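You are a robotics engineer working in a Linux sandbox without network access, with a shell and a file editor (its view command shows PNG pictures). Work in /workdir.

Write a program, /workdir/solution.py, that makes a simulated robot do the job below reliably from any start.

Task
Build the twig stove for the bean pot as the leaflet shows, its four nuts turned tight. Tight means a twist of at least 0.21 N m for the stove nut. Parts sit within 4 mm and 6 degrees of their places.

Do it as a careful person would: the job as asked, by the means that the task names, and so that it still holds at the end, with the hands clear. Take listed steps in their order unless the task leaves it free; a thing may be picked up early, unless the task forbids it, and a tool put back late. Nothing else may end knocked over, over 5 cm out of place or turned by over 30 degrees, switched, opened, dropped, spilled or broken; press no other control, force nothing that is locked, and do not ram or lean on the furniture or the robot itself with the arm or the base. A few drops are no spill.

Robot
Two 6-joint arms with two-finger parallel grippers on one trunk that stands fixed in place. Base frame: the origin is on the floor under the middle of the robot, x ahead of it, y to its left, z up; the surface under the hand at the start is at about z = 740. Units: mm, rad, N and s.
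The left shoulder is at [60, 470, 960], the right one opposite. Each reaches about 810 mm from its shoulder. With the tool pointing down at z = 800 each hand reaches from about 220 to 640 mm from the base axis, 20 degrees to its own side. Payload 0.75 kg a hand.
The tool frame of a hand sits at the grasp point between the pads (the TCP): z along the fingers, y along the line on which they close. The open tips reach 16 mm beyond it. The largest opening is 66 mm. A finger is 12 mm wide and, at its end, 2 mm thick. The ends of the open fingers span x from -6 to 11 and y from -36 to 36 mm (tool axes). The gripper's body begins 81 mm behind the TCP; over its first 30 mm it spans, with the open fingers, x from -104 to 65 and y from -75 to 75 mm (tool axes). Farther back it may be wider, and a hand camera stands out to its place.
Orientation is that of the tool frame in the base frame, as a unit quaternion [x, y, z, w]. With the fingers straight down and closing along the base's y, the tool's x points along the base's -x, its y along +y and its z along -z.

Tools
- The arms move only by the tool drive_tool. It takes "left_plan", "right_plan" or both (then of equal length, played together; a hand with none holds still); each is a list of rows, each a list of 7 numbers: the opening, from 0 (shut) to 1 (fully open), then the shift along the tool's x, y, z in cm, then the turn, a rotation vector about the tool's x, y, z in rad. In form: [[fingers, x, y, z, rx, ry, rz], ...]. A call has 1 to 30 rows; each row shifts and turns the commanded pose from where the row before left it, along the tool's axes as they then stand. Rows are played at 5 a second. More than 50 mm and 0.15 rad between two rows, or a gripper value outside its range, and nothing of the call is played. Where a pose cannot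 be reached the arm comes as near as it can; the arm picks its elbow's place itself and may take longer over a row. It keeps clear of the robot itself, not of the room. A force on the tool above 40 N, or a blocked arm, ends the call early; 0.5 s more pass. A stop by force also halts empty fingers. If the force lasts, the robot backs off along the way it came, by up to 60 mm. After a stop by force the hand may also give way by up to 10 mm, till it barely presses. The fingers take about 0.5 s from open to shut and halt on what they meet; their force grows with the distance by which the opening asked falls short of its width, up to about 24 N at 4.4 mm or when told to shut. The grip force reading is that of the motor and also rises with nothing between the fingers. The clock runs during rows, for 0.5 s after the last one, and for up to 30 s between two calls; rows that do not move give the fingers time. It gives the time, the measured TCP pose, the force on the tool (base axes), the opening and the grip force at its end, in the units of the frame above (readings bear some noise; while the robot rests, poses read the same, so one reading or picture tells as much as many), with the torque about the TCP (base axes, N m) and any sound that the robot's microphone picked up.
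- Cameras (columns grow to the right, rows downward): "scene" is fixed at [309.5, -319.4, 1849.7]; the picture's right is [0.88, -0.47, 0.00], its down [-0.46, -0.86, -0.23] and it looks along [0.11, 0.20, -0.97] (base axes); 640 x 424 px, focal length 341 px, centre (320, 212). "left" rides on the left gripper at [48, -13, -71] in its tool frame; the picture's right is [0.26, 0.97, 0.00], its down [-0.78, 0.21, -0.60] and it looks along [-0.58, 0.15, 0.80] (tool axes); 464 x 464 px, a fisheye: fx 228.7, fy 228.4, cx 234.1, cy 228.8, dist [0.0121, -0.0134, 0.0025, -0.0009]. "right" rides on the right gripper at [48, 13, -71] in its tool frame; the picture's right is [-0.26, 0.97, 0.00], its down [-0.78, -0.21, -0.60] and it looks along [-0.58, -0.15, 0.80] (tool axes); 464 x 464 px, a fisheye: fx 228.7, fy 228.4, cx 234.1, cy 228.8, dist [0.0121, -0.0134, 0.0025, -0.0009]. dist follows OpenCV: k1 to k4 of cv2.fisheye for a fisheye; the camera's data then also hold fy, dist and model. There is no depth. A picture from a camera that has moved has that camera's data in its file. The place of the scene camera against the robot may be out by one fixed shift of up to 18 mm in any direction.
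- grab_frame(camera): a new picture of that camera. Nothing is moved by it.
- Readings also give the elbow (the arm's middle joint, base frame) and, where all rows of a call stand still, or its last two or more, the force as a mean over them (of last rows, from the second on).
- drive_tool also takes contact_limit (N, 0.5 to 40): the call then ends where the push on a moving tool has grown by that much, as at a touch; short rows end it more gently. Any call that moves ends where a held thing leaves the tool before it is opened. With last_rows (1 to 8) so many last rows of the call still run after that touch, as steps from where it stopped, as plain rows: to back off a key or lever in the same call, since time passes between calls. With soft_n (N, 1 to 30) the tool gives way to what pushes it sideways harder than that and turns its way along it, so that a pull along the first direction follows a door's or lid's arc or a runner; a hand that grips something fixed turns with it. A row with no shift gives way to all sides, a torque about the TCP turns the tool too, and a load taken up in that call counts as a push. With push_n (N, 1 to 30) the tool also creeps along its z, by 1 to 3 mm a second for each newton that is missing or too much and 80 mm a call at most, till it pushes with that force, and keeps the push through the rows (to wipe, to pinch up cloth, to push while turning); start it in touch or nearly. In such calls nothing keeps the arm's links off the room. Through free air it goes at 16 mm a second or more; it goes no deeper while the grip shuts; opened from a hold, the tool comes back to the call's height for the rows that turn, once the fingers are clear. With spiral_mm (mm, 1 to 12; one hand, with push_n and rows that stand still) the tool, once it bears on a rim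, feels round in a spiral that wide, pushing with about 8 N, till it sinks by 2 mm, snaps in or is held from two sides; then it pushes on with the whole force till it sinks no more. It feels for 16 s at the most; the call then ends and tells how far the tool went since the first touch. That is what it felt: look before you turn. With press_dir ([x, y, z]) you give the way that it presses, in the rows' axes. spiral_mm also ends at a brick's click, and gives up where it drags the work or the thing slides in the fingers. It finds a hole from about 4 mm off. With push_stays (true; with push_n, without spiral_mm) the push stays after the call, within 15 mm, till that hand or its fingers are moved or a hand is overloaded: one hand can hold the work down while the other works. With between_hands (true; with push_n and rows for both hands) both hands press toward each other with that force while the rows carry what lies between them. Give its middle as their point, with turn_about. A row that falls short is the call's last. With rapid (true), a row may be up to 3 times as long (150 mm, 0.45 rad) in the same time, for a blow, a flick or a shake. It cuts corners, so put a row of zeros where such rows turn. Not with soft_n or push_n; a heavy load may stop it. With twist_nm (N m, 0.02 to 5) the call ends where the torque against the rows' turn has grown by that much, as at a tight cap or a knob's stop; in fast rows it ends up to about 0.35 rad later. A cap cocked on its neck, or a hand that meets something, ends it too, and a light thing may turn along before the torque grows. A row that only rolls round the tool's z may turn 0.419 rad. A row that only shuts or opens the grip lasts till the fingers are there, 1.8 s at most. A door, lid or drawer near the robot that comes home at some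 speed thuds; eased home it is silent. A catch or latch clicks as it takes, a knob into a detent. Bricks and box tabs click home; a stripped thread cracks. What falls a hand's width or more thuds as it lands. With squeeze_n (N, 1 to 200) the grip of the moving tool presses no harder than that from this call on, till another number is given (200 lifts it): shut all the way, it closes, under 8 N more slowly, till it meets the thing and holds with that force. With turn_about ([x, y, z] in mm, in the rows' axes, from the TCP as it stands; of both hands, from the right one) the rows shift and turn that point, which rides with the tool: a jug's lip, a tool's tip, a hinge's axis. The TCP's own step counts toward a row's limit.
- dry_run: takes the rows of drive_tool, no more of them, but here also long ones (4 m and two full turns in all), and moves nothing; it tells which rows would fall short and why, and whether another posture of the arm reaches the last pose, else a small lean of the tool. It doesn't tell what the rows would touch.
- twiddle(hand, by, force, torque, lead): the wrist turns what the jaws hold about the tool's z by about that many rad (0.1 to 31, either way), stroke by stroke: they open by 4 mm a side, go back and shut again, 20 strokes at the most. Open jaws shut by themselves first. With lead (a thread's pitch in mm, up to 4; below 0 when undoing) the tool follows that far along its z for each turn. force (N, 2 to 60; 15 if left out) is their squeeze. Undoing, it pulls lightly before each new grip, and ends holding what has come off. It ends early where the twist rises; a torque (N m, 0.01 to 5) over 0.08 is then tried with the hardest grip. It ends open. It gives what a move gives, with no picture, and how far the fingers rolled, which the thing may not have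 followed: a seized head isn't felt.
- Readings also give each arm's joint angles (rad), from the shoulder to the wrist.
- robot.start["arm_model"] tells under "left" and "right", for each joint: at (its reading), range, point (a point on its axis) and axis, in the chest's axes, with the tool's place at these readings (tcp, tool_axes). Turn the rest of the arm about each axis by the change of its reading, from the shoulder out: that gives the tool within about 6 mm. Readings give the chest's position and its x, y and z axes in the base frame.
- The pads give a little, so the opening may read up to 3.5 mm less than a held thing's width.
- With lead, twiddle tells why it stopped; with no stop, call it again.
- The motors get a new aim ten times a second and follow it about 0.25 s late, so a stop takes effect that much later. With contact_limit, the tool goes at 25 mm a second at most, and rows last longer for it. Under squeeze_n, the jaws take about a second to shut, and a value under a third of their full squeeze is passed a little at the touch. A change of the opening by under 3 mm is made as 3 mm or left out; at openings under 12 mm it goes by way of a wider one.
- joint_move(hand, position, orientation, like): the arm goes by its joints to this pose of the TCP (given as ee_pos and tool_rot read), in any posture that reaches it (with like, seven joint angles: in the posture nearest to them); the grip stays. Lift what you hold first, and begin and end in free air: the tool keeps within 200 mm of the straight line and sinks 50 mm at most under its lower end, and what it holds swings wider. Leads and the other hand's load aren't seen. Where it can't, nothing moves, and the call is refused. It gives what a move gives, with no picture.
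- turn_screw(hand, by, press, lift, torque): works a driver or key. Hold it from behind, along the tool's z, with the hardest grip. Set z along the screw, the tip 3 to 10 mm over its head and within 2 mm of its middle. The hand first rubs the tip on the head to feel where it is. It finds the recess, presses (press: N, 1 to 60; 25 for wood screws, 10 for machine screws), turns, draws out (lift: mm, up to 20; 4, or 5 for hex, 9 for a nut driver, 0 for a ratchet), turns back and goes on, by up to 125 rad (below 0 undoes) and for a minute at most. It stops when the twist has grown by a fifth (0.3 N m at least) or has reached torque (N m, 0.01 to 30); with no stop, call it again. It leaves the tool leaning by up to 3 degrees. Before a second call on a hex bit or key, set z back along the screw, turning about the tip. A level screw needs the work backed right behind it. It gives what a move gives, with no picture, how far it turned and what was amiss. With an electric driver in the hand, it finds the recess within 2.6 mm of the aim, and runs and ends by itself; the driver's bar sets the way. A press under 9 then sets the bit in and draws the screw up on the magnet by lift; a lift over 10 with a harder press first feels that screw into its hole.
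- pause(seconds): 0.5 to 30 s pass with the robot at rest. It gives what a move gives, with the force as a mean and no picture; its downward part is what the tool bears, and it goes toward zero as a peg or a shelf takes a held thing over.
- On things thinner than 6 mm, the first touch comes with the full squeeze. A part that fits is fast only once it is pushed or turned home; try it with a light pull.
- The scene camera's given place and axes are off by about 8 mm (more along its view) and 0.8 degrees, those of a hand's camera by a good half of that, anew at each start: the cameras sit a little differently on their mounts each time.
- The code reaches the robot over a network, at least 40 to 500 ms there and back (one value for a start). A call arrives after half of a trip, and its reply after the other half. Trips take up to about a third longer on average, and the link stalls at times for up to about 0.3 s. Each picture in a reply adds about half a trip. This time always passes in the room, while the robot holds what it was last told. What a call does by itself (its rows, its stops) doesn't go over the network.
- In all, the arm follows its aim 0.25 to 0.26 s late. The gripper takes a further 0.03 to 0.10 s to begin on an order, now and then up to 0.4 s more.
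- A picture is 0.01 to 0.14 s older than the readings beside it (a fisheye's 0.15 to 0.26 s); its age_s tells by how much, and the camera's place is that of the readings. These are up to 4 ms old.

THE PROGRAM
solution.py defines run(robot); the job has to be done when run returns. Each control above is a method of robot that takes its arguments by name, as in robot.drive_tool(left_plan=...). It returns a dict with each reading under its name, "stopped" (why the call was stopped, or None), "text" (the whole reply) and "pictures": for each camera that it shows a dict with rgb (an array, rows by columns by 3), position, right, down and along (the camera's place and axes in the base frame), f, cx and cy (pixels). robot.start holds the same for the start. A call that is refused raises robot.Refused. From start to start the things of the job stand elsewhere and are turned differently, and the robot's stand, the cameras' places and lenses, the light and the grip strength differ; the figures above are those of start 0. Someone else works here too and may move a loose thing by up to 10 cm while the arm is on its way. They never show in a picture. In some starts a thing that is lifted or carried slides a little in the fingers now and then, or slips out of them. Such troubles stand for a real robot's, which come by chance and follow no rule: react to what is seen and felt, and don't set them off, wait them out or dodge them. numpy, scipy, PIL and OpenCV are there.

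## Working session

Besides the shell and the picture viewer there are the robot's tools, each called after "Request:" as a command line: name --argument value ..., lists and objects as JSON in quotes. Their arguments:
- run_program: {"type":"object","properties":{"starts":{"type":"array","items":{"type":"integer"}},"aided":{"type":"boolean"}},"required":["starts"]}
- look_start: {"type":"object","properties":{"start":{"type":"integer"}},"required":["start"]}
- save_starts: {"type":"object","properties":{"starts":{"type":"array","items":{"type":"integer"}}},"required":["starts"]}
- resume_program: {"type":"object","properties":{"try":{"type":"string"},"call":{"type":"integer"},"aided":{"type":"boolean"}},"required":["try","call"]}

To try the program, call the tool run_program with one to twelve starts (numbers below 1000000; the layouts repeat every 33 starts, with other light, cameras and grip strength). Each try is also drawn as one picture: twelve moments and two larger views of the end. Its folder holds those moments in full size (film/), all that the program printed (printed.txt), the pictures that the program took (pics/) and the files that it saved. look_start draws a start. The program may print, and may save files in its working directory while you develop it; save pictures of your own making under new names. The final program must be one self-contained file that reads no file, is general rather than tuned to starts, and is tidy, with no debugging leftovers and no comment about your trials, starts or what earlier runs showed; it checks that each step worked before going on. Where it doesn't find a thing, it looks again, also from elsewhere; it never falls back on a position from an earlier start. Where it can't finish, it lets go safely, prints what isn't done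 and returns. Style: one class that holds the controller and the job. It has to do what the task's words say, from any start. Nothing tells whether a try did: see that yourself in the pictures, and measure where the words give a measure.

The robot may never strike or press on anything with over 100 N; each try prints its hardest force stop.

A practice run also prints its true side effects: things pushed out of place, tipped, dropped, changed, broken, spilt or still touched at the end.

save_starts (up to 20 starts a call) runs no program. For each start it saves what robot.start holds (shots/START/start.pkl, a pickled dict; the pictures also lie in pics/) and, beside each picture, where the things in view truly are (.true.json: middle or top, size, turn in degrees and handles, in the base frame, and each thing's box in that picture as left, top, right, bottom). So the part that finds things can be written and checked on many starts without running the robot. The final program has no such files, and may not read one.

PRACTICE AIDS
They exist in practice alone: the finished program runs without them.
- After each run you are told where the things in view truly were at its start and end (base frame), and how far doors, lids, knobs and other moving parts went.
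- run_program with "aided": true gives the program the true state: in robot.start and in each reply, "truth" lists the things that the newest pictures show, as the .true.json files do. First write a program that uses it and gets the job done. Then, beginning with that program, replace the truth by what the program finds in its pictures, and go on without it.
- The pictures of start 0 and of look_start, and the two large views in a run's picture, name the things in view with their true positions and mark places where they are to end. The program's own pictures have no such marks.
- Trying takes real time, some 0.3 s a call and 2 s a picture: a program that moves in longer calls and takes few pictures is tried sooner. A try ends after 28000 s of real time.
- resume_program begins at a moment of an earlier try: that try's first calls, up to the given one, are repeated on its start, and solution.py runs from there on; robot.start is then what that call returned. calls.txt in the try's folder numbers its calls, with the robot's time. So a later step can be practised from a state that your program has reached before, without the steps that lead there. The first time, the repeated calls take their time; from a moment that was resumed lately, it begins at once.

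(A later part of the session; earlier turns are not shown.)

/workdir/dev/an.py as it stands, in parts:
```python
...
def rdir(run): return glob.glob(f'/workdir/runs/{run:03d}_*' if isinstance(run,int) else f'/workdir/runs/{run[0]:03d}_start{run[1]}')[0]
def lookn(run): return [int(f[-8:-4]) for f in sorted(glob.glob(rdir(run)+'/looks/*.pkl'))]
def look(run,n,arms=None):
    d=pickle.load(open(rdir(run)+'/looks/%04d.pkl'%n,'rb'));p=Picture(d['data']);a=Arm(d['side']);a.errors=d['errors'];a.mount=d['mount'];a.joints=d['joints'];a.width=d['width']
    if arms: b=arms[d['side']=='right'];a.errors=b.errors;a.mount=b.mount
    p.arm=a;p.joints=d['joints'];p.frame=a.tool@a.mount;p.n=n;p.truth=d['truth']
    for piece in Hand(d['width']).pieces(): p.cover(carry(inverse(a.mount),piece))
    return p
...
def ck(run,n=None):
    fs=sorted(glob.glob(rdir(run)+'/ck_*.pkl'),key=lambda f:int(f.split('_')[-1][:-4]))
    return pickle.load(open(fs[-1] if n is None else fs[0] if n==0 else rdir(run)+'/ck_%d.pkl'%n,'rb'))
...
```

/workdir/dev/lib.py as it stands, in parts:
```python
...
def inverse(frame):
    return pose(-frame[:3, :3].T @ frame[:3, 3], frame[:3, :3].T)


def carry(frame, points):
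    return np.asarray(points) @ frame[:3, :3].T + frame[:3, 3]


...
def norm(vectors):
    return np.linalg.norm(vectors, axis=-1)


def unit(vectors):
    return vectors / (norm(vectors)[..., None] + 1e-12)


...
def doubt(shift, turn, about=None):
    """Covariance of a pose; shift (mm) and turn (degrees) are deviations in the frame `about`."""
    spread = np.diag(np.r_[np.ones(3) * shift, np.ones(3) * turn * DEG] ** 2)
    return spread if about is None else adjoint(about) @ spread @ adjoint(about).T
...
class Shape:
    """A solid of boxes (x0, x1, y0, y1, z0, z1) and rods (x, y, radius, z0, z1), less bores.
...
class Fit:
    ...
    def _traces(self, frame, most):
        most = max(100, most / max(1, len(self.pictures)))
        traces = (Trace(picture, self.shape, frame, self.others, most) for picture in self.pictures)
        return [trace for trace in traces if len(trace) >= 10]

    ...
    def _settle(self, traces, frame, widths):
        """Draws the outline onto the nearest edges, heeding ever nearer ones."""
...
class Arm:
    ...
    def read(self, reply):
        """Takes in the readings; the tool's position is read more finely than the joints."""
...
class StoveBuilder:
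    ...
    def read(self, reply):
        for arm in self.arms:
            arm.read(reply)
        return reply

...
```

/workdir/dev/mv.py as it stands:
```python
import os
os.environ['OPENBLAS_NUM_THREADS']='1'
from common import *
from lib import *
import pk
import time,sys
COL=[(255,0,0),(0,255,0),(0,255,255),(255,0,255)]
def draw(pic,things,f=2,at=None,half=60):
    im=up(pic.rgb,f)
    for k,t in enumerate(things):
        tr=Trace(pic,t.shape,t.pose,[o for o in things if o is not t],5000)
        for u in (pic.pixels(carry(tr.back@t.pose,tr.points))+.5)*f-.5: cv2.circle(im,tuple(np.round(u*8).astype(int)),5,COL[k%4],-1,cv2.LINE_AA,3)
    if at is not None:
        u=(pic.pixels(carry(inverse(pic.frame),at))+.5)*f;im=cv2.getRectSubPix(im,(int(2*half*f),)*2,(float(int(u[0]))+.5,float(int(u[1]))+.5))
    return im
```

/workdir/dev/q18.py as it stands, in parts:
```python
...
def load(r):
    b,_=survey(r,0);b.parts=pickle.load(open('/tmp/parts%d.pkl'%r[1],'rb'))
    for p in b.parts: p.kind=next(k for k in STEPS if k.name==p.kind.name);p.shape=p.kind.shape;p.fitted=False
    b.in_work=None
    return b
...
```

View /workdir/view/a.png

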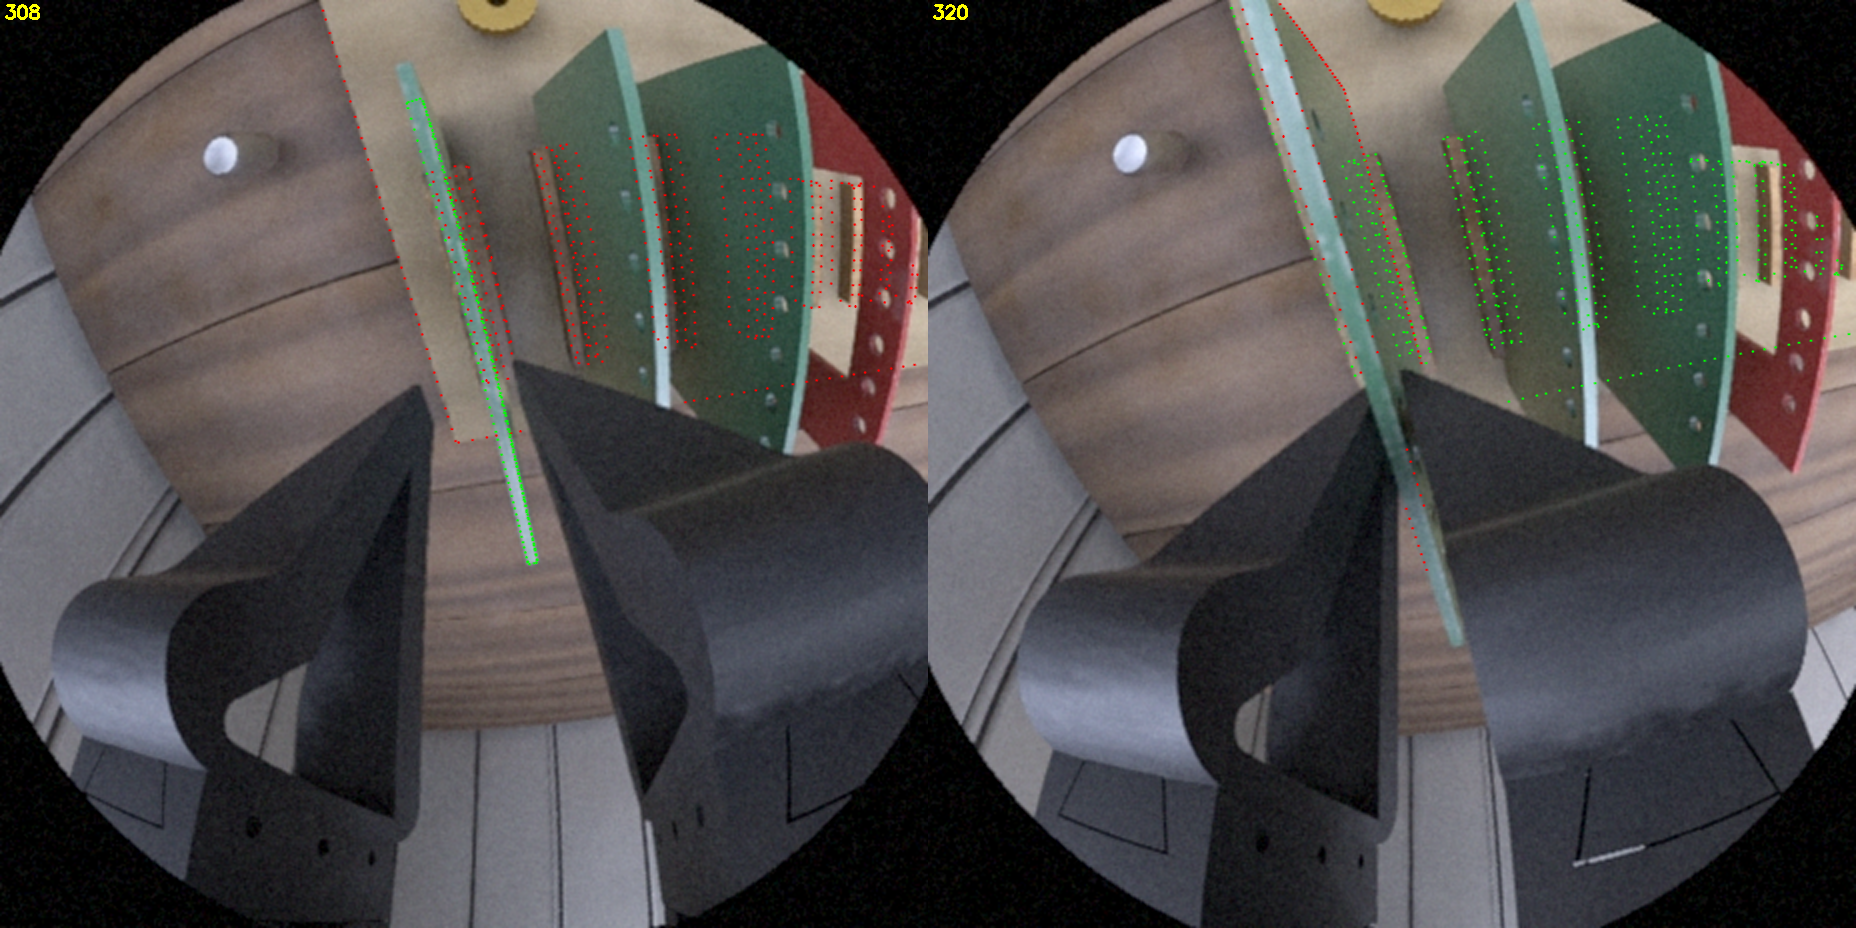

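```bash
cd /workdir/dev; cat > /tmp/e.py <<'E'
from an import *
C=[]
for r in ((52,42),(52,43),(50,35),(50,44),(50,34),(52,55),(52,61)):
    fs=sorted(int(f.split('_')[-1][:-4]) for f in glob.glob(rdir(r)+'/ck_*.pkl'));b=ck(r)['board'].pose;t=carry(b,(75,-333,15));L=open(rdir(r)+'/log.txt').read().split('\n')
    n0=[int(l[1:].split()[0]) for l in L if 'fitted stove front' in l]
    if not n0: continue
    last=None;k=0
    for n in lookn(r):
        if n<n0[0]: continue
        d=pickle.load(open(rdir(r)+'/looks/%04d.pkl'%n,'rb'))['data'];e=np.array(d['position']);v=t-e
        if norm(v)<270 and unit(v)@d['along']>0.75 and unit(v)@d['down']<0 and (last is None or norm(e-last)>60): C.append((r,n,b));last=e
print(len(C));P=[look(r,n) for r,n,b in C]
def shape(q): return Shape(SLAB_AND_STRIP+[(q[0],q[1], y + q[2] * side, y + q[3] * side, 0, q[4]) for y in WALL_RACKS for side in SIDES]+ [(q[5], q[6], y + q[7] * side, y + q[8] * side, 0, q[9]) for y in BRICK_RACKS for side in SIDES],bores=[(-85, y, 4.5, 0.3, 16) for y in STRIP_HOLES])
q=np.array([30,120,2,6.5,20,50,110,11,16,18.])
def score(q,F):
    s=shape(q);o=[]
    for p,f,m in zip(P,*F):
        f.shape=s;o.append(f._settle(f._traces(m.pose,700),m.pose,(1.2,1,.7)).share)
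    return np.mean(o)
for it,st in enumerate((2,1,.5)):
    s=shape(q);Fs=[Fit([p],s,c[2],doubt(2.3,.45,inverse(c[2])@p.frame)) for p,c in zip(P,C)];F=(Fs,[f.best() for f in Fs]);best=score(q,F)
    print(q,round(best,3),np.mean([carry(inverse(c[2])@m.pose,(75,-333,15))-(75,-333,15) for c,m in zip(C,F[1])],0),flush=True)
    for i in range(10):
        for sg in (1,-1):
            ok=0
            while 1:
                w=q.copy();w[i]+=sg*st*(.4 if i%5 in(2,3) else 1);v=score(w,F)
                if v<=best: break
                q,best,ok=w,v,1
            if ok: break
print(q,best)
E
timeout 570 python - < /tmp/e.py
```

```text
4
[ 30.  120.    2.    6.5  20.   50.  110.   11.   16.   18. ] 0.563 [1.67 1.23 1.78]
[ 30.  120.    1.2   6.5  20.   52.  112.   11.   15.2  18. ] 0.573 [1.5  1.2  1.66]
[ 31.  119.    1.2   6.5  20.   52.  112.   11.   15.6  18. ] 0.579 [1.38 0.86 1.39]
[ 31.  120.    1.    6.5  19.5  52.  112.   11.2  15.6  18. ] 0.5894755269435754
```

```bash
cd /workdir/dev; wc src/*.py; cat src/i_handle.py
```

```text
   115    418   3251 src/a_head.py
   202   1235  10041 src/b_shape.py
   153   1616   9742 src/c_parts.py
   286   1796  15531 src/d_vision.py
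   140    941   8464 src/d_wsearch.py
   233   1675  13190 src/e_arm.py
    59    357   3262 src/f_calib.py
   259   1503  13552 src/g_robot.py
   111    733   6485 src/h_find.py
   141   1039   8252 src/h_plan.py
   244   1631  13746 src/i_handle.py
   187   1025   9556 src/j_job.py
  2130  13969 115072 total
    # ---- taking and putting

    def find_again(self, arm, part):
        """Measures the pose of a loose part anew from close by, and gives it as the arm has to aim at it.

        Sheets show edge on, which tells little but how they lean. The grate also fits when it is out by one bar.
        """
        picture = self.steady(self.look(arm), self.base if self.off_stove(part) < 10 else self.board)
        if part.kind in (WALLS, FRONTS):
            match = self.locate(picture, part, part.pose, doubt((2, 1.2, 0.15), (1.5, 0.1, 1)))
        else:
            spread = doubt((4, 4, 2), (1.5, 1.5, 5) if part.kind.small else (1, 1, 2), inverse(part.pose) @ pose(part.middle))
            match = self.locate(picture, part, part.pose, spread, part.pose)
            if part.kind is GRATES:
                match = max((self.locate(picture, part, match.pose @ pose(Y * bars * BAR_PITCH), spread / 4)
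                             for bars in (-1, 1, 0)), key=merit)
        self.note('again', part.kind.name, match.share, match.length, match.surprise, show(inverse(part.pose) @ match.pose)) #DEV
        if match.share < 0.44 - 0.02 * self.setbacks:
            raise Setback(f"the {part.kind.name} is not where it was")
        part.pose = match.pose
        return arm.tool @ arm.mount @ inverse(picture.frame) @ match.pose

    def check_hold(self, arm, picture, turn=5):
        """Measures how the hand holds its load, which may slide, and turn by some degrees, between the pads."""
        part, pinch = arm.load, arm.grip @ pose(PINCH)
        loose = part.kind is TOPS
        slips = [to_change(pose(-PINCH) @ arm.hold @ pinch) * [1, 0, 1, loose, 1, loose]]
        slips += [np.r_[0 * Y, angle * DEG * Y] for angle in (-40, -20, 0, 20, 40) if self.setbacks]
        guesses = [arm.tool @ pose(PINCH) @ from_change(slip) @ inverse(pinch) for slip in slips]
        spread = doubt((2.5, 0.4, 2.5), (4, 5, 3) if loose else (0.6, turn, 0.6), pinch)
        match = self.locate(picture, part, guesses[0], spread, *guesses)
        self.note('hold', arm.width, match.share, int(match.length), match.surprise, show(pose(-PINCH) @ inverse(arm.tool) @ match.pose @ pinch)) #DEV
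        if match.share < 0.3:
            raise Setback(f"the {part.kind.name} does not sit in the hand as it did")
        part.pose, arm.hold = match.pose, inverse(arm.tool) @ match.pose

    def sight(self, picture, place):
        """The pose of the place as the picture shows it, by its host or, if that is hidden, by the board."""
        for mark in (place.host, self.board):
            match = self.drift(picture, mark)
            if match.length > 300 and match.share > 0.4:
                return match.pose @ inverse(mark.pose) @ place.pose
            if match.length > 300 and mark is not self.board:
                raise Setback("the stove is not where it was")
        return place.pose

    def inspect(self, arm, part, place):
        """Checks that the part is in its place; gives the place's pose as the arm sees it, and the part's offset."""
        picture, play = self.look(arm), 3.5 * (part.kind is NUTS)
        frame = self.sight(picture, place)
        spread = doubt((1.5, 1.5, 1.5 + play / 2), 3 if part.kind.small else 0.5, pose(part.shape.middle))
        match = Fit([picture], part.shape, frame @ pose(play * Z), spread, self.screens(picture, part)).best()
        self.mark(picture, part.shape, match) #DEV
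        self.say('seated', part.kind.name, match.share, match.surprise, show(inverse(frame) @ match.pose)) #DEV
        if not place.bears_out(match):
            raise Setback(f"the {part.kind.name} is not where it was put")
        return frame, carry(inverse(frame), match.pose[:3, 3])

    def grasp(self, arm, tool, width, name):
        """Comes down to this pose of the tool, and shuts the fingers on a thing of this width."""
        self.settle(arm, raised(tool, 20), PINCH, (2.5, 2.5, 5))
        self.settle(arm, tool, PINCH, (1.5, 1.5, 2))
        self.set_fingers(arm, 0, squeeze_n=200)
        self.note('gripped', arm.width, width) #DEV
        if not -3.5 < arm.width - width < 2.5 or arm.width < 0.6:
            raise Setback(f"the fingers did not get the {name}")

    def take(self, arm, part, tool, width):
        """Grips the part at this pose of the tool and lifts it clear."""
        lift, grip = self.depth(part) + 12, inverse(part.pose) @ tool
        self.travel(arm, raised(tool, 28), min(width + 2 * part.kind.gape, 66))
        seen = self.find_again(arm, part)
        if norm(to_change(inverse(tool) @ seen @ grip) / [14, 14, 14, 0.3, 0.3, 0.3]) > 1:
            raise Setback(f"the {part.kind.name} has moved")
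        self.grasp(arm, seen @ grip, width, part.kind.name)
        arm.load, arm.grip, arm.hold = part, grip, inverse(arm.tool) @ seen
        self.slide(arm, raised(arm.tool, lift), 6, rest=1)
        self.check_hold(arm, self.look(arm))

    def aim(self, arm, place, fold, turn=2):
        """The tool's pose that has the load in its place, by a fresh look."""
        picture = self.look(arm)
        self.check_hold(arm, picture, turn)
        return self.sight(picture, place) @ fold @ inverse(arm.hold)

    @staticmethod
    def astray(arm, place, tool):
        """How far the load's foot is above its place, at the most, and how far it is beside it."""
        (x0, y0, z0), (x1, y1, _) = arm.load.shape.bounds
        foot = carry(arm.hold, [(0, 0, 0)] if arm.load.kind.round else list(itertools.product((x0, x1), (y0, y1), [z0])))
        misses = carry(arm.tool, foot) - carry(tool, foot)
        return (misses @ place.up).max(), norm(np.cross(misses, place.up)).max()

    def lower(self, arm, place, tool, start, end):
        """Lowers the load from one height over its place to another; if it meets something, rubs it round on that."""
        foot = arm.hold[:3, 3]
        for wanted in np.arange(start - 3, end - 9, -3):
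            self.slide(arm, place.over(tool, wanted))
            miss = carry(tool, foot) - carry(arm.tool, foot)
            height = -miss @ place.up
            self.note('lower', wanted, miss, arm.force) #DEV
            if height < end + 1.5:
                return
            if height > wanted + 6:
                break
            arm.trim = np.clip(arm.trim + 0.5 * (miss + height * place.up), -9, 9)
        if place.entry:
            self.rub(arm, place.over(tool, height - 6))

    def rub(self, arm, tool):
        """Moves round this pose of the tool in a spiral."""
        shares = np.linspace(0, 1, 28)
        spiral = np.interp(shares, (0, 0.75, 1), (1, 4, 0)) * np.exp(7j * np.pi * shares)
        shifts = np.c_[spiral.real, spiral.imag, 0 * shares] + arm.trim
        self.play(arm, [arm.solve(arm.leaned(pose(shift) @ tool)) for shift in shifts], rest=1)
        self.note('rubbed', (tool - arm.tool)[:3, 3], arm.force) #DEV

    def insert(self, arm, place, fold):
        """Brings the load down into its place."""
        tool, inside = self.aim(arm, place, fold, 5), max(place.entry - 9, place.fall)
        for attempt in range(5):
            self.settle(arm, place.over(tool, place.entry + 8), arm.hold[:3, 3], (1.2, 1.2, 4))
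            tool = self.aim(arm, place, fold, 5 if attempt else 2)
            self.lower(arm, place, tool, place.entry + 8, inside)
            tool = self.aim(arm, place, fold)
            height, aside = self.astray(arm, place, tool)
            self.note('in', attempt, height, aside, rotation_vector(tool @ inverse(arm.tool)) / DEG) #DEV
            if place.fall + 2.5 < height < place.entry - 3:
                self.slide(arm, place.over(tool, place.fall + 3), 5)
                self.lower(arm, place, tool, place.fall + 3, place.fall)
                tool = self.aim(arm, place, fold)
                height, aside = self.astray(arm, place, tool)
                self.note('down', attempt, height, aside, rotation_vector(tool @ inverse(arm.tool)) / DEG) #DEV
            if height < place.fall + 4 + place.entry / 25 and aside < (4.5 + place.entry / 25 if place.entry else 10):
                self.say('inserted', arm.load.kind.name, attempt, height, aside) #DEV
                return
        raise Setback(f"the {arm.load.kind.name} does not go into its place")

    def withdraw(self, arm):
        self.play(arm, self.pace(arm, arm.rise(arm.target, arm.tool_at(arm.target)[2, 3] + 38), 8), rest=1)

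    def let_go(self, arm):
        """Opens the fingers a little, if they are shut, and draws them up."""
        arm.load = None
        if not arm.opening:
            self.set_fingers(arm, min(max(arm.width + 11, 14), 66))
        self.withdraw(arm)

    def put(self, arm, places):
        """Puts the load in the best of these places, and checks that it stays there."""
        part, options = arm.load, []
        for place in places:
            tools = place.over(place.pose, place.fall) @ part.kind.folds @ inverse(arm.hold)
            efforts = self.effort(arm, tools, min(arm.width + 10, 66), place.entry + 10 - place.fall, self.things())
            options.append((efforts.min() + place.onward, place, part.kind.folds[efforts.argmin()]))
        effort, place, fold = min(options, key=lambda option: option[0])
        self.note('put', effort) #DEV
        if np.isinf(effort):
            raise Setback(f"the {part.kind.name} can't be put down as it is held")
        self.travel(arm, place.over(place.pose, place.entry + 14) @ fold @ inverse(arm.hold))
        self.checkpoint('hover') #DEV
        self.note('joints', arm.joints) #DEV
        self.insert(arm, place, fold)
        self.let_go(arm)
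        part.pose = place.pose
        if place.host is self.board:
            self.find_again(arm, part)
        else:
            self.inspect(arm, part, place)

    def move(self, part, places):
        """Takes the part, unless a hand has it already, and puts it in the best of these places."""
        self.in_work, arm = part, self.holder(part)
        if arm is None:
            effort, arm, tool, width = self.first_move(part, places)
            self.say('move', part.kind.name, effort, arm.side, len(places)) #DEV
            if np.isinf(effort):
                raise Setback(f"no hand can take the {part.kind.name} to its place")
            self.take(arm, part, tool, width)
        self.put(arm, places)

    # ---- turning the nuts

    def stroke(self, seat):
        """The arm and the tool's poses for the best clockwise stroke about the stud of this seat."""
        options = []
        for arm, grip in itertools.product(self.arms, NUTS.grips[NUTS.grips[:, 2, 2] < -0.6]):
            tools = seat.over(seat.pose, 2) @ spins(36)[::-1] @ grip
            efforts = self.effort(arm, tools.copy(), 42, 25, self.things(*self.loose(NUTS)))
            for count in (4, 6, 8, 10, 12, 15, 20, 29):
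                arcs = (np.arange(36)[:, None] + np.arange(count)) % 36
                arc = arcs[efforts[arcs].max(1).argmin()]
                options.append((efforts[arc].max() + 3 * (1 + grip[2, 2]) + 15 / count, arm, tools[arc]))
        effort, arm, tools = min(options, key=lambda option: option[0])
        self.say('stroke', effort, arm.side, len(tools), np.arccos(-tools[0, 2, 2]) / DEG) #DEV
        if np.isinf(effort):
            raise Setback("no hand can turn the nut")
        return arm, tools

    def roll(self, arm, tools, opening, stride, **options):
        """Sets the fingers and takes the tool through these poses; tells whether a limit of twist ended that."""
        arm.opening = opening
        path = self.pace(arm, [arm.target, *arm.solve(pose(arm.trim) @ tools)], stride)
        stopped = self.play(arm, [arm.target, *path], **options)
        if not opening and not 20 < arm.width < 31:
            raise Setback("the fingers did not get the nut on its stud")
        return stopped

    def wrench(self, arm, tools):
        """Turns the nut a little and slowly, and gives the twist beyond that of the wrist's own friction."""
        self.roll(arm, tools[:2], 42, 30, rest=3)
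        idle = arm.twist
        self.roll(arm, tools[1:4], 0, 30, rest=3)
        self.say('wrench', arm.side, idle, arm.twist - idle, arm.width, self.robot.last[arm.side + '_finger_force']) #DEV
        return arm.twist - idle

    def tighten(self, nut, seat):
        """Turns the nut down in quick strokes till it bites, and then wrenches it tight."""
        arm, tools = self.stroke(seat)
        self.travel(arm, seat.over(tools[0], 25), 42)
        frame, offset = self.inspect(arm, nut, seat)
        tools = frame @ pose(offset * [1, 1, 0]) @ inverse(seat.pose) @ tools
        self.settle(arm, tools[0], PINCH, (2, 2, 2))
        down = offset[2] < 1.5
        for _ in range(int(36 * (max(offset[2], 0) + 1.5) / (len(tools) - 1)) + 8):
            if down:
                twist, done = self.wrench(arm, tools), 3
                if twist > TIGHT:
                    self.let_go(arm)
                    if self.inspect(arm, nut, seat)[1][2] > 2:
                        raise Setback("the nut binds before it is down")
                    return
                down = twist > TIGHT / 2
            else:
                down = self.roll(arm, tools, 0, 105, rapid=True, twist_nm=TIGHT + 0.02)
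                done = norm(arm.solve(tools) - arm.joints).argmin()
                self.note('stroked', down, done, arm.width, arm.twist) #DEV
                if down:
                    self.swing(arm, arm.target)
            self.roll(arm, tools[done::-1], 42, 125, rapid=True)
            miss = carry(tools[0], PINCH) - carry(arm.tool, PINCH)
            self.note('    back', miss) #DEV
            arm.trim = np.clip(arm.trim + 0.3 * miss, -9, 9)
        raise Setback("the nut does not get tight")
```

```bash
cd /workdir/dev; cat src/j_job.py src/h_find.py
```

```text
    # ---- getting the base within reach

    def dragged(self, pinch, step, count):
        """The base's poses while this point of it is dragged by so many steps; it swerves like a trailer."""
        frames = [self.base.pose]
        for _ in range(count):
            point, centre = carry(frames[-1], [pinch, -18 * X]) * [1, 1, 0]
            swerve = np.cross(point - centre, step) / (98 ** 2 + norm(point - centre) ** 2)
            frames.append(pose(point + step) @ turned(swerve) @ pose(-point) @ frames[-1])
        return np.array(frames[1:])

    def remoteness(self, frame):
        """By how much a base at this pose is too far ahead, and too far for the left arm to carry the top there."""
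        return np.maximum([max(frame[0, 3] - 445, (frame @ BARS.seats[0])[0, 3] - 430),
                           norm((frame[:3, 3] - self.left.shoulder)[:2]) - 648], 0)

    def haul(self):
        """The best way to drag the base within reach: its poses on the way, the arm, the tool's pose, its shift,
        and the grip's width. None if there is little to gain."""
        things = self.things(*self.stove(), *self.loose(NUTS, RESTS, BARS))
        options = []
        for (grips, width), angle in itertools.product(BASE_GRIPS, range(80, 181, 10)):
            step = 10 * rotation(Z * angle * DEG)[:, 0]
            frames = self.dragged(carry(grips[0], PINCH), step, 18)
            borne = carry_all(inverse(self.board.pose) @ frames, FEET)[..., 0].min(1) > BOARD.bounds[0, 0] + 5
            able = np.cumprod(borne & (clearance(frames, BASE.balls, things) > 6))
            for count in np.flatnonzero(able) + 1:
                gain = (self.remoteness(self.base.pose) - self.remoteness(frames[count - 1])) @ (1, 3)
                swerve = norm(rotation_vector(frames[count - 1] @ inverse(self.base.pose)))
                if gain > 25:
                    options.append((count + 20 * swerve - gain, frames[:count], grips, count * step, width))
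        for _, frames, grips, way, width in sorted(options, key=lambda option: option[0])[:150]:
            tools = np.array([self.base.pose @ grips] * 2)
            efforts = np.array([self.effort(arm, pose(way) @ some, width + 18, 28, things)
                                + self.effort(arm, some, width + 18, 28, things + self.stove())
                                + 25 * (1 - np.abs(some[:, :3, 1] @ unit(way)))
                                + np.abs(np.cross(some[:, :3, 3] - arm.shoulder, unit(way))[:, 2]) / 100
                                for arm, some in zip(self.arms, tools)])
            side, grip = np.unravel_index(efforts.argmin(), efforts.shape)
            if efforts.min() < 14:
                self.say('haul', way.round(), efforts.min(), side, carry(grips[0], PINCH).round(), show(frames[-1])[[0, 1, 5]]) #DEV
                return frames, self.arms[side], tools[side, grip], way, width
        return None

    def set_aside(self, part, *shunned):
        """Puts the part clear of the shunned things; best upright, and off the middle, where parts change hands."""
        places = self.parkings(part, *shunned)
        for place in places:
            place.onward = (self.putting(part, place, *shunned).min() + 3 * (1 - place.pose[2, 2])
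                            + 3 * (abs(place.pose[1, 3]) < 165))
        self.move(part, places)

    def make_room(self, frames):
        """Sets aside the small parts that the base would run into on its way, or that the stove would hem in."""
        sweep = [Thing(STOVE, frame) for frame in frames[::-3]]
        for part in self.loose(NUTS, RESTS, BARS):
            gap = clearance(part.pose[None], part.shape.balls, sweep, 100.0)[0]
            if (self.holder(part) or gap < 14 * (len(frames) > 1)
                    or gap < 100 and self.taking(part, sweep[0])[0].min() > self.taking(part)[0].min() + 3):
                self.set_aside(part, *sweep)

    def drag(self, arm, tool, way, width):
        """Takes the base at this pose of the tool, and shifts the tool by this way."""
        self.in_work, grip = self.base, inverse(self.base.pose) @ tool
        self.travel(arm, raised(tool, 28), width + 18)
        self.grasp(arm, self.sight(self.look(arm), Place(self.base, grip)), width, "base")
        start, gone = arm.tool, np.zeros(3)
        strain = 0.09 * np.sign(arm.solve(pose(way) @ start) - arm.joints) * np.eye(6)[0]
        self.play(arm, self.pace(arm, [arm.target, arm.target + strain], 12))
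        for share in np.minimum(np.arange(13, norm(way) + 50, 13) / norm(way), 1):
            goal = arm.solve(pose(share * way) @ start) + arm.target - arm.joints
            self.play(arm, self.pace(arm, [arm.target, np.clip(goal, arm.joints - 0.16, arm.joints + 0.16)], 8))
            step = (arm.tool - start)[:3, 3] * [1, 1, 0] - gone
            self.shift_stove(self.dragged(carry(grip, PINCH), step, 1)[0] @ inverse(self.base.pose))
            gone += step
            self.note('drawn', (arm.tool - start)[:3, 3], arm.width, (arm.target - arm.joints)[:3]) #DEV
            if (way - gone) @ unit(way) < 4:
                break
        self.play(arm, self.pace(arm, [arm.target, arm.joints], 12))
        self.let_go(arm)
        self.find_stove()
        self.in_work = None

    def arrange(self):
        """Gets the base within reach, and clears the room around it.

        Where the ash pan or the grate would bar its way, the base stays until they are in it.
        """
        for _ in range(3):
            frames, *pull = self.haul() or [[self.base.pose]]
            if self.step is PANS and self.remoteness(frames[-1])[1] > 15:
                return
            self.make_room(frames)
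            if not pull:
                return
            self.drag(*pull)

    # ---- the job

    def fit_next(self):
        """Fits one more part of the present step."""
        kind = self.step
        if not self.loose(kind):
            self.search([kind] * len(self.vacant(kind)), [], 4)
        if not self.loose(kind):
            raise Setback(f"no {kind.name} was found")
        part, seat = self.next_pair(self.loose(kind), self.vacant(kind))
        self.in_work = part
        for _ in range(4):
            if not seat.has(part):
                direct = not self.holder(part) and self.first_move(part, [seat])[0] < 1.5 * RELAY_EFFORT
                self.move(part, [seat] if direct else self.relays(part, seat))
        if not seat.has(part):
            raise Setback(f"the {kind.name} gets no nearer to its place")
        if kind is NUTS:
            self.checkpoint('nut on') #DEV
            self.tighten(part, seat)
        part.pose, part.fitted, self.in_work = seat.pose, True, None
        self.checkpoint('fitted ' + kind.name) #DEV

    def recover(self):
        """Gets the hands free after a setback, and looks where the work is now."""
        for arm in self.arms:
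            if not arm.parked:
                self.play(arm, self.pace(arm, [arm.target, arm.joints], 12), rest=2)
                if arm.load and arm.width > 0.6:
                    self.withdraw(arm)
                else:
                    self.let_go(arm)
                self.swing(arm, arm.target)
        work = self.in_work
        if work and self.off_stove(work) < 60:
            self.find_stove()
        if work in self.parts and not self.holder(work):
            self.find_part(work)

    def persist(self, action, tries):
        """Does a piece of the job, afresh after each setback; tells whether it came off."""
        for self.setbacks in range(tries):
            try:
                if self.setbacks:
                    self.recover()
                action()
                return True
            except (Setback, self.robot.Refused) as setback:
                self.note('SETBACK', setback) #DEV
                print(f"Setback: {setback}")
        return False

    def finish(self):
        """Puts down what a hand may still hold, and takes both hands clear."""
        self.in_work = None
        for arm in self.arms:
            if arm.load and not self.setbacks:
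                self.put(arm, [Place(place.host, place.frame, place.entry, place.fall, 0.0)
                               for place in self.parkings(arm.load)])
            elif arm.load:
                tools = np.array([raised(arm.tool, -drop) for drop in range(0, 400, 2)])
                self.slide(arm, tools[np.argmax(clearance(tools, arm.balls(), self.things()) < 2)], 6)
                self.let_go(arm)
            self.park(arm)

    def build(self):
        """Does the whole job, and prints how it ended."""
        undone = [kind for kind in STEPS for _ in kind.seats]
        if self.persist(self.get_bearings, 3):
            self.checkpoint('searched') #DEV
            undone = self.assemble(undone)
        self.persist(self.finish, 4)
        print(f"Not fitted: {', '.join(kind.name for kind in undone)}." if undone else "The stove is built.")

    def assemble(self, kinds):
        """Fits such parts in turn, till one fails; gives the kinds of those that are left."""
        for index, self.step in enumerate(kinds):
            if self.step in (PANS, BRICKS) and len(self.vacant(BRICKS)) == 3:
                if not self.persist(self.arrange, 8):
                    self.persist(self.recover, 2)
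                    self.persist(self.finish, 3)
                self.checkpoint('drawn') #DEV
            if not self.persist(self.fit_next, 8):
                return kinds[index:]
        return []


def run(robot):
    StoveBuilder(robot).build()

    def screens(self, picture, thing):
        """What may hide the thing in a hand camera's picture."""
        loads = [arm.load for arm in self.arms if arm.load and arm.load is not thing]
        things = [other for other in self.things(thing) if other.shape is not TABLE_TOP]
        return things + loads + self.other(picture.arm).bulk()

    def locate(self, picture, thing, guess, spread, *others):
        """Matches a thing near a guess of its pose; or more widely around other guesses, if it fits clearly better."""
        screens = self.screens(picture, thing)
        match = Fit([picture], thing.shape, guess, spread, screens).best()
        if match.share < 0.6 + 0.2 * self.setbacks and match.length and others:
            wide = [Fit([picture], thing.shape, each, 8 * spread, screens).best(6) for each in others]
            self.note('    wide', match.share, max(wide, key=merit).share, show(inverse(guess) @ max(wide, key=merit).pose)) #DEV
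            match = max((each for each in wide if each.share > match.share + 0.1 and each.length > 0.6 * match.length),
                        key=merit, default=match)
        self.mark(picture, thing.shape, match) #DEV
        return match

    def drift(self, picture, mark):
        """The match of a large thing, which shows how far the camera is from where the arm has it."""
        match = self.locate(picture, mark, mark.pose, doubt(2.3, 0.45, inverse(mark.pose) @ picture.frame), mark.pose)
        self.note('drift', match.share, match.length, match.surprise, show(inverse(mark.pose) @ match.pose)) #DEV
        return match

    def steady(self, picture, mark):
        """The picture, with its camera's pose corrected by a large thing, if enough of that shows."""
        match = self.drift(picture, mark)
        if match.length > 500 and match.share > 0.43:
            picture.frame = mark.pose @ inverse(match.pose) @ picture.frame
        return picture

    def view(self, target, distance, shunned=(), slant=20):
        """A list with one picture of the target, by the free hand that sees it best; empty if neither does."""
        views = [(*self.viewpoint(arm, target, distance, slant * DEG, self.things(), self.things(), shunned, 830), arm)
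                 for arm in self.arms if not arm.load]
        _, tool, arm = min(views, key=lambda each: each[0])
        if tool is None:
            return []
        self.travel(arm, tool, 66)
        return [self.steady(self.look(arm), self.board)]

    def two_views(self, target, distance):
        pictures = self.view(target, distance)
        return pictures + self.view(target, distance, [picture.eye for picture in pictures], 35)

    def search(self, kinds, pictures, rounds):
        """Finds such parts in the pictures, and goes on looking where they may be till none is lacking."""
        for count in range(rounds + 1):
            search = Search(pictures, self.board, self.things())
            self.parts += search.find(kinds, max(0.54 - 0.03 * count, 0.45))
            kinds = search.wanted
            self.say('search', count, [kind.name for kind in kinds], np.round(search.leads[:2]).tolist()) #DEV
            if not kinds or count == rounds:
                break
            for target in search.leads[:2] + search.blind_spots(50 + 25 * count, 2 + count):
                near = [picture.eye for picture in pictures if norm(picture.eye - target) < 280]
                pictures = pictures + self.view(target, 200, near)

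    def stove(self):
        return [part for part in self.parts if part.fitted] + [self.base]

    def shift_stove(self, change):
        for thing in self.stove():
            thing.pose = change @ thing.pose

    def off_stove(self, thing):
        return gap_at(thing.middle, [Thing(STOVE, self.base.pose)])

    def find_stove(self):
        """Measures the pose of the base and what is fitted to it anew; by the top, once that hides the base."""
        mark = next(thing for thing in self.stove() if thing.shape in (TOP, BASE))
        pictures, before = self.two_views(mark.middle, 260), mark.pose

        def fit(guess):
            screens = [Thing(thing.shape, guess @ inverse(before) @ thing.pose) if thing.fitted else thing
                       for thing in self.things(mark) if thing.kind]
            return Fit(pictures, mark.shape, guess, doubt((4, 4, 1.5), (0.6, 0.6, 2.5)), screens).best()

        stances = [turned(Z * angle * DEG) @ pose(turn=before[:3, :3]) for angle in range(-40, 41, 2)]
        places = before[:3, 3] + grid(-112, 112, -112, 112, 4)
        guesses = scan(pictures, mark.shape, stances, places, most=150)[:3] if pictures else []
        match = max(map(fit, [before] + [guess for _, guess in guesses]), key=merit)
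        self.say('base', match.share, match.length, show(inverse(before) @ match.pose)) #DEV
        if match.share < 0.35:
            raise Setback("the stove was not found again")
        self.shift_stove(match.pose @ inverse(before))

    def find_part(self, part):
        """Finds a part that may have slipped or been moved: in a seat, where it was, below there, else anywhere."""
        kind, others = part.kind, self.things(part)
        spot = np.r_[part.middle[:2], Search([], self.board, others).ground(part.middle[None]) + part.shape.middle[2]]
        pictures = self.two_views(spot, 130 + 1.5 * part.shape.radius)

        def fit(guess, shift, turn):
            return Fit(pictures, part.shape, guess, doubt(shift, turn, pose(part.shape.middle)), others).best(8)

        search = Search(pictures, self.board, others)
        matches = [resting(pictures, kind, fit(part.pose, 5, 10 if kind.small else 4), others), search.identify(kind, spot)]
        match = max((each for each in matches if search.plausible(kind, each)), key=support, default=Match(part.pose))
        self.say('found', kind.name, match.share, match.length, show(inverse(part.pose) @ match.pose)) #DEV
        seat = min(self.vacant(kind), key=lambda place: norm((place.pose - part.pose)[:2, 3]))
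        seated = fit(seat.pose, 1, 0.5) if norm((seat.pose - part.pose)[:2, 3]) < 20 else Match(seat.pose)
        self.note('    in seat', seated.share, seated.length, seated.surprise) #DEV
        if seat.bears_out(seated) and support(seated) > 0.6 * support(match):
            part.pose = seat.pose
        elif match.share > 0.5:
            part.pose = match.pose
        else:
            self.parts.remove(part)
            self.search([kind], pictures, 5)
```

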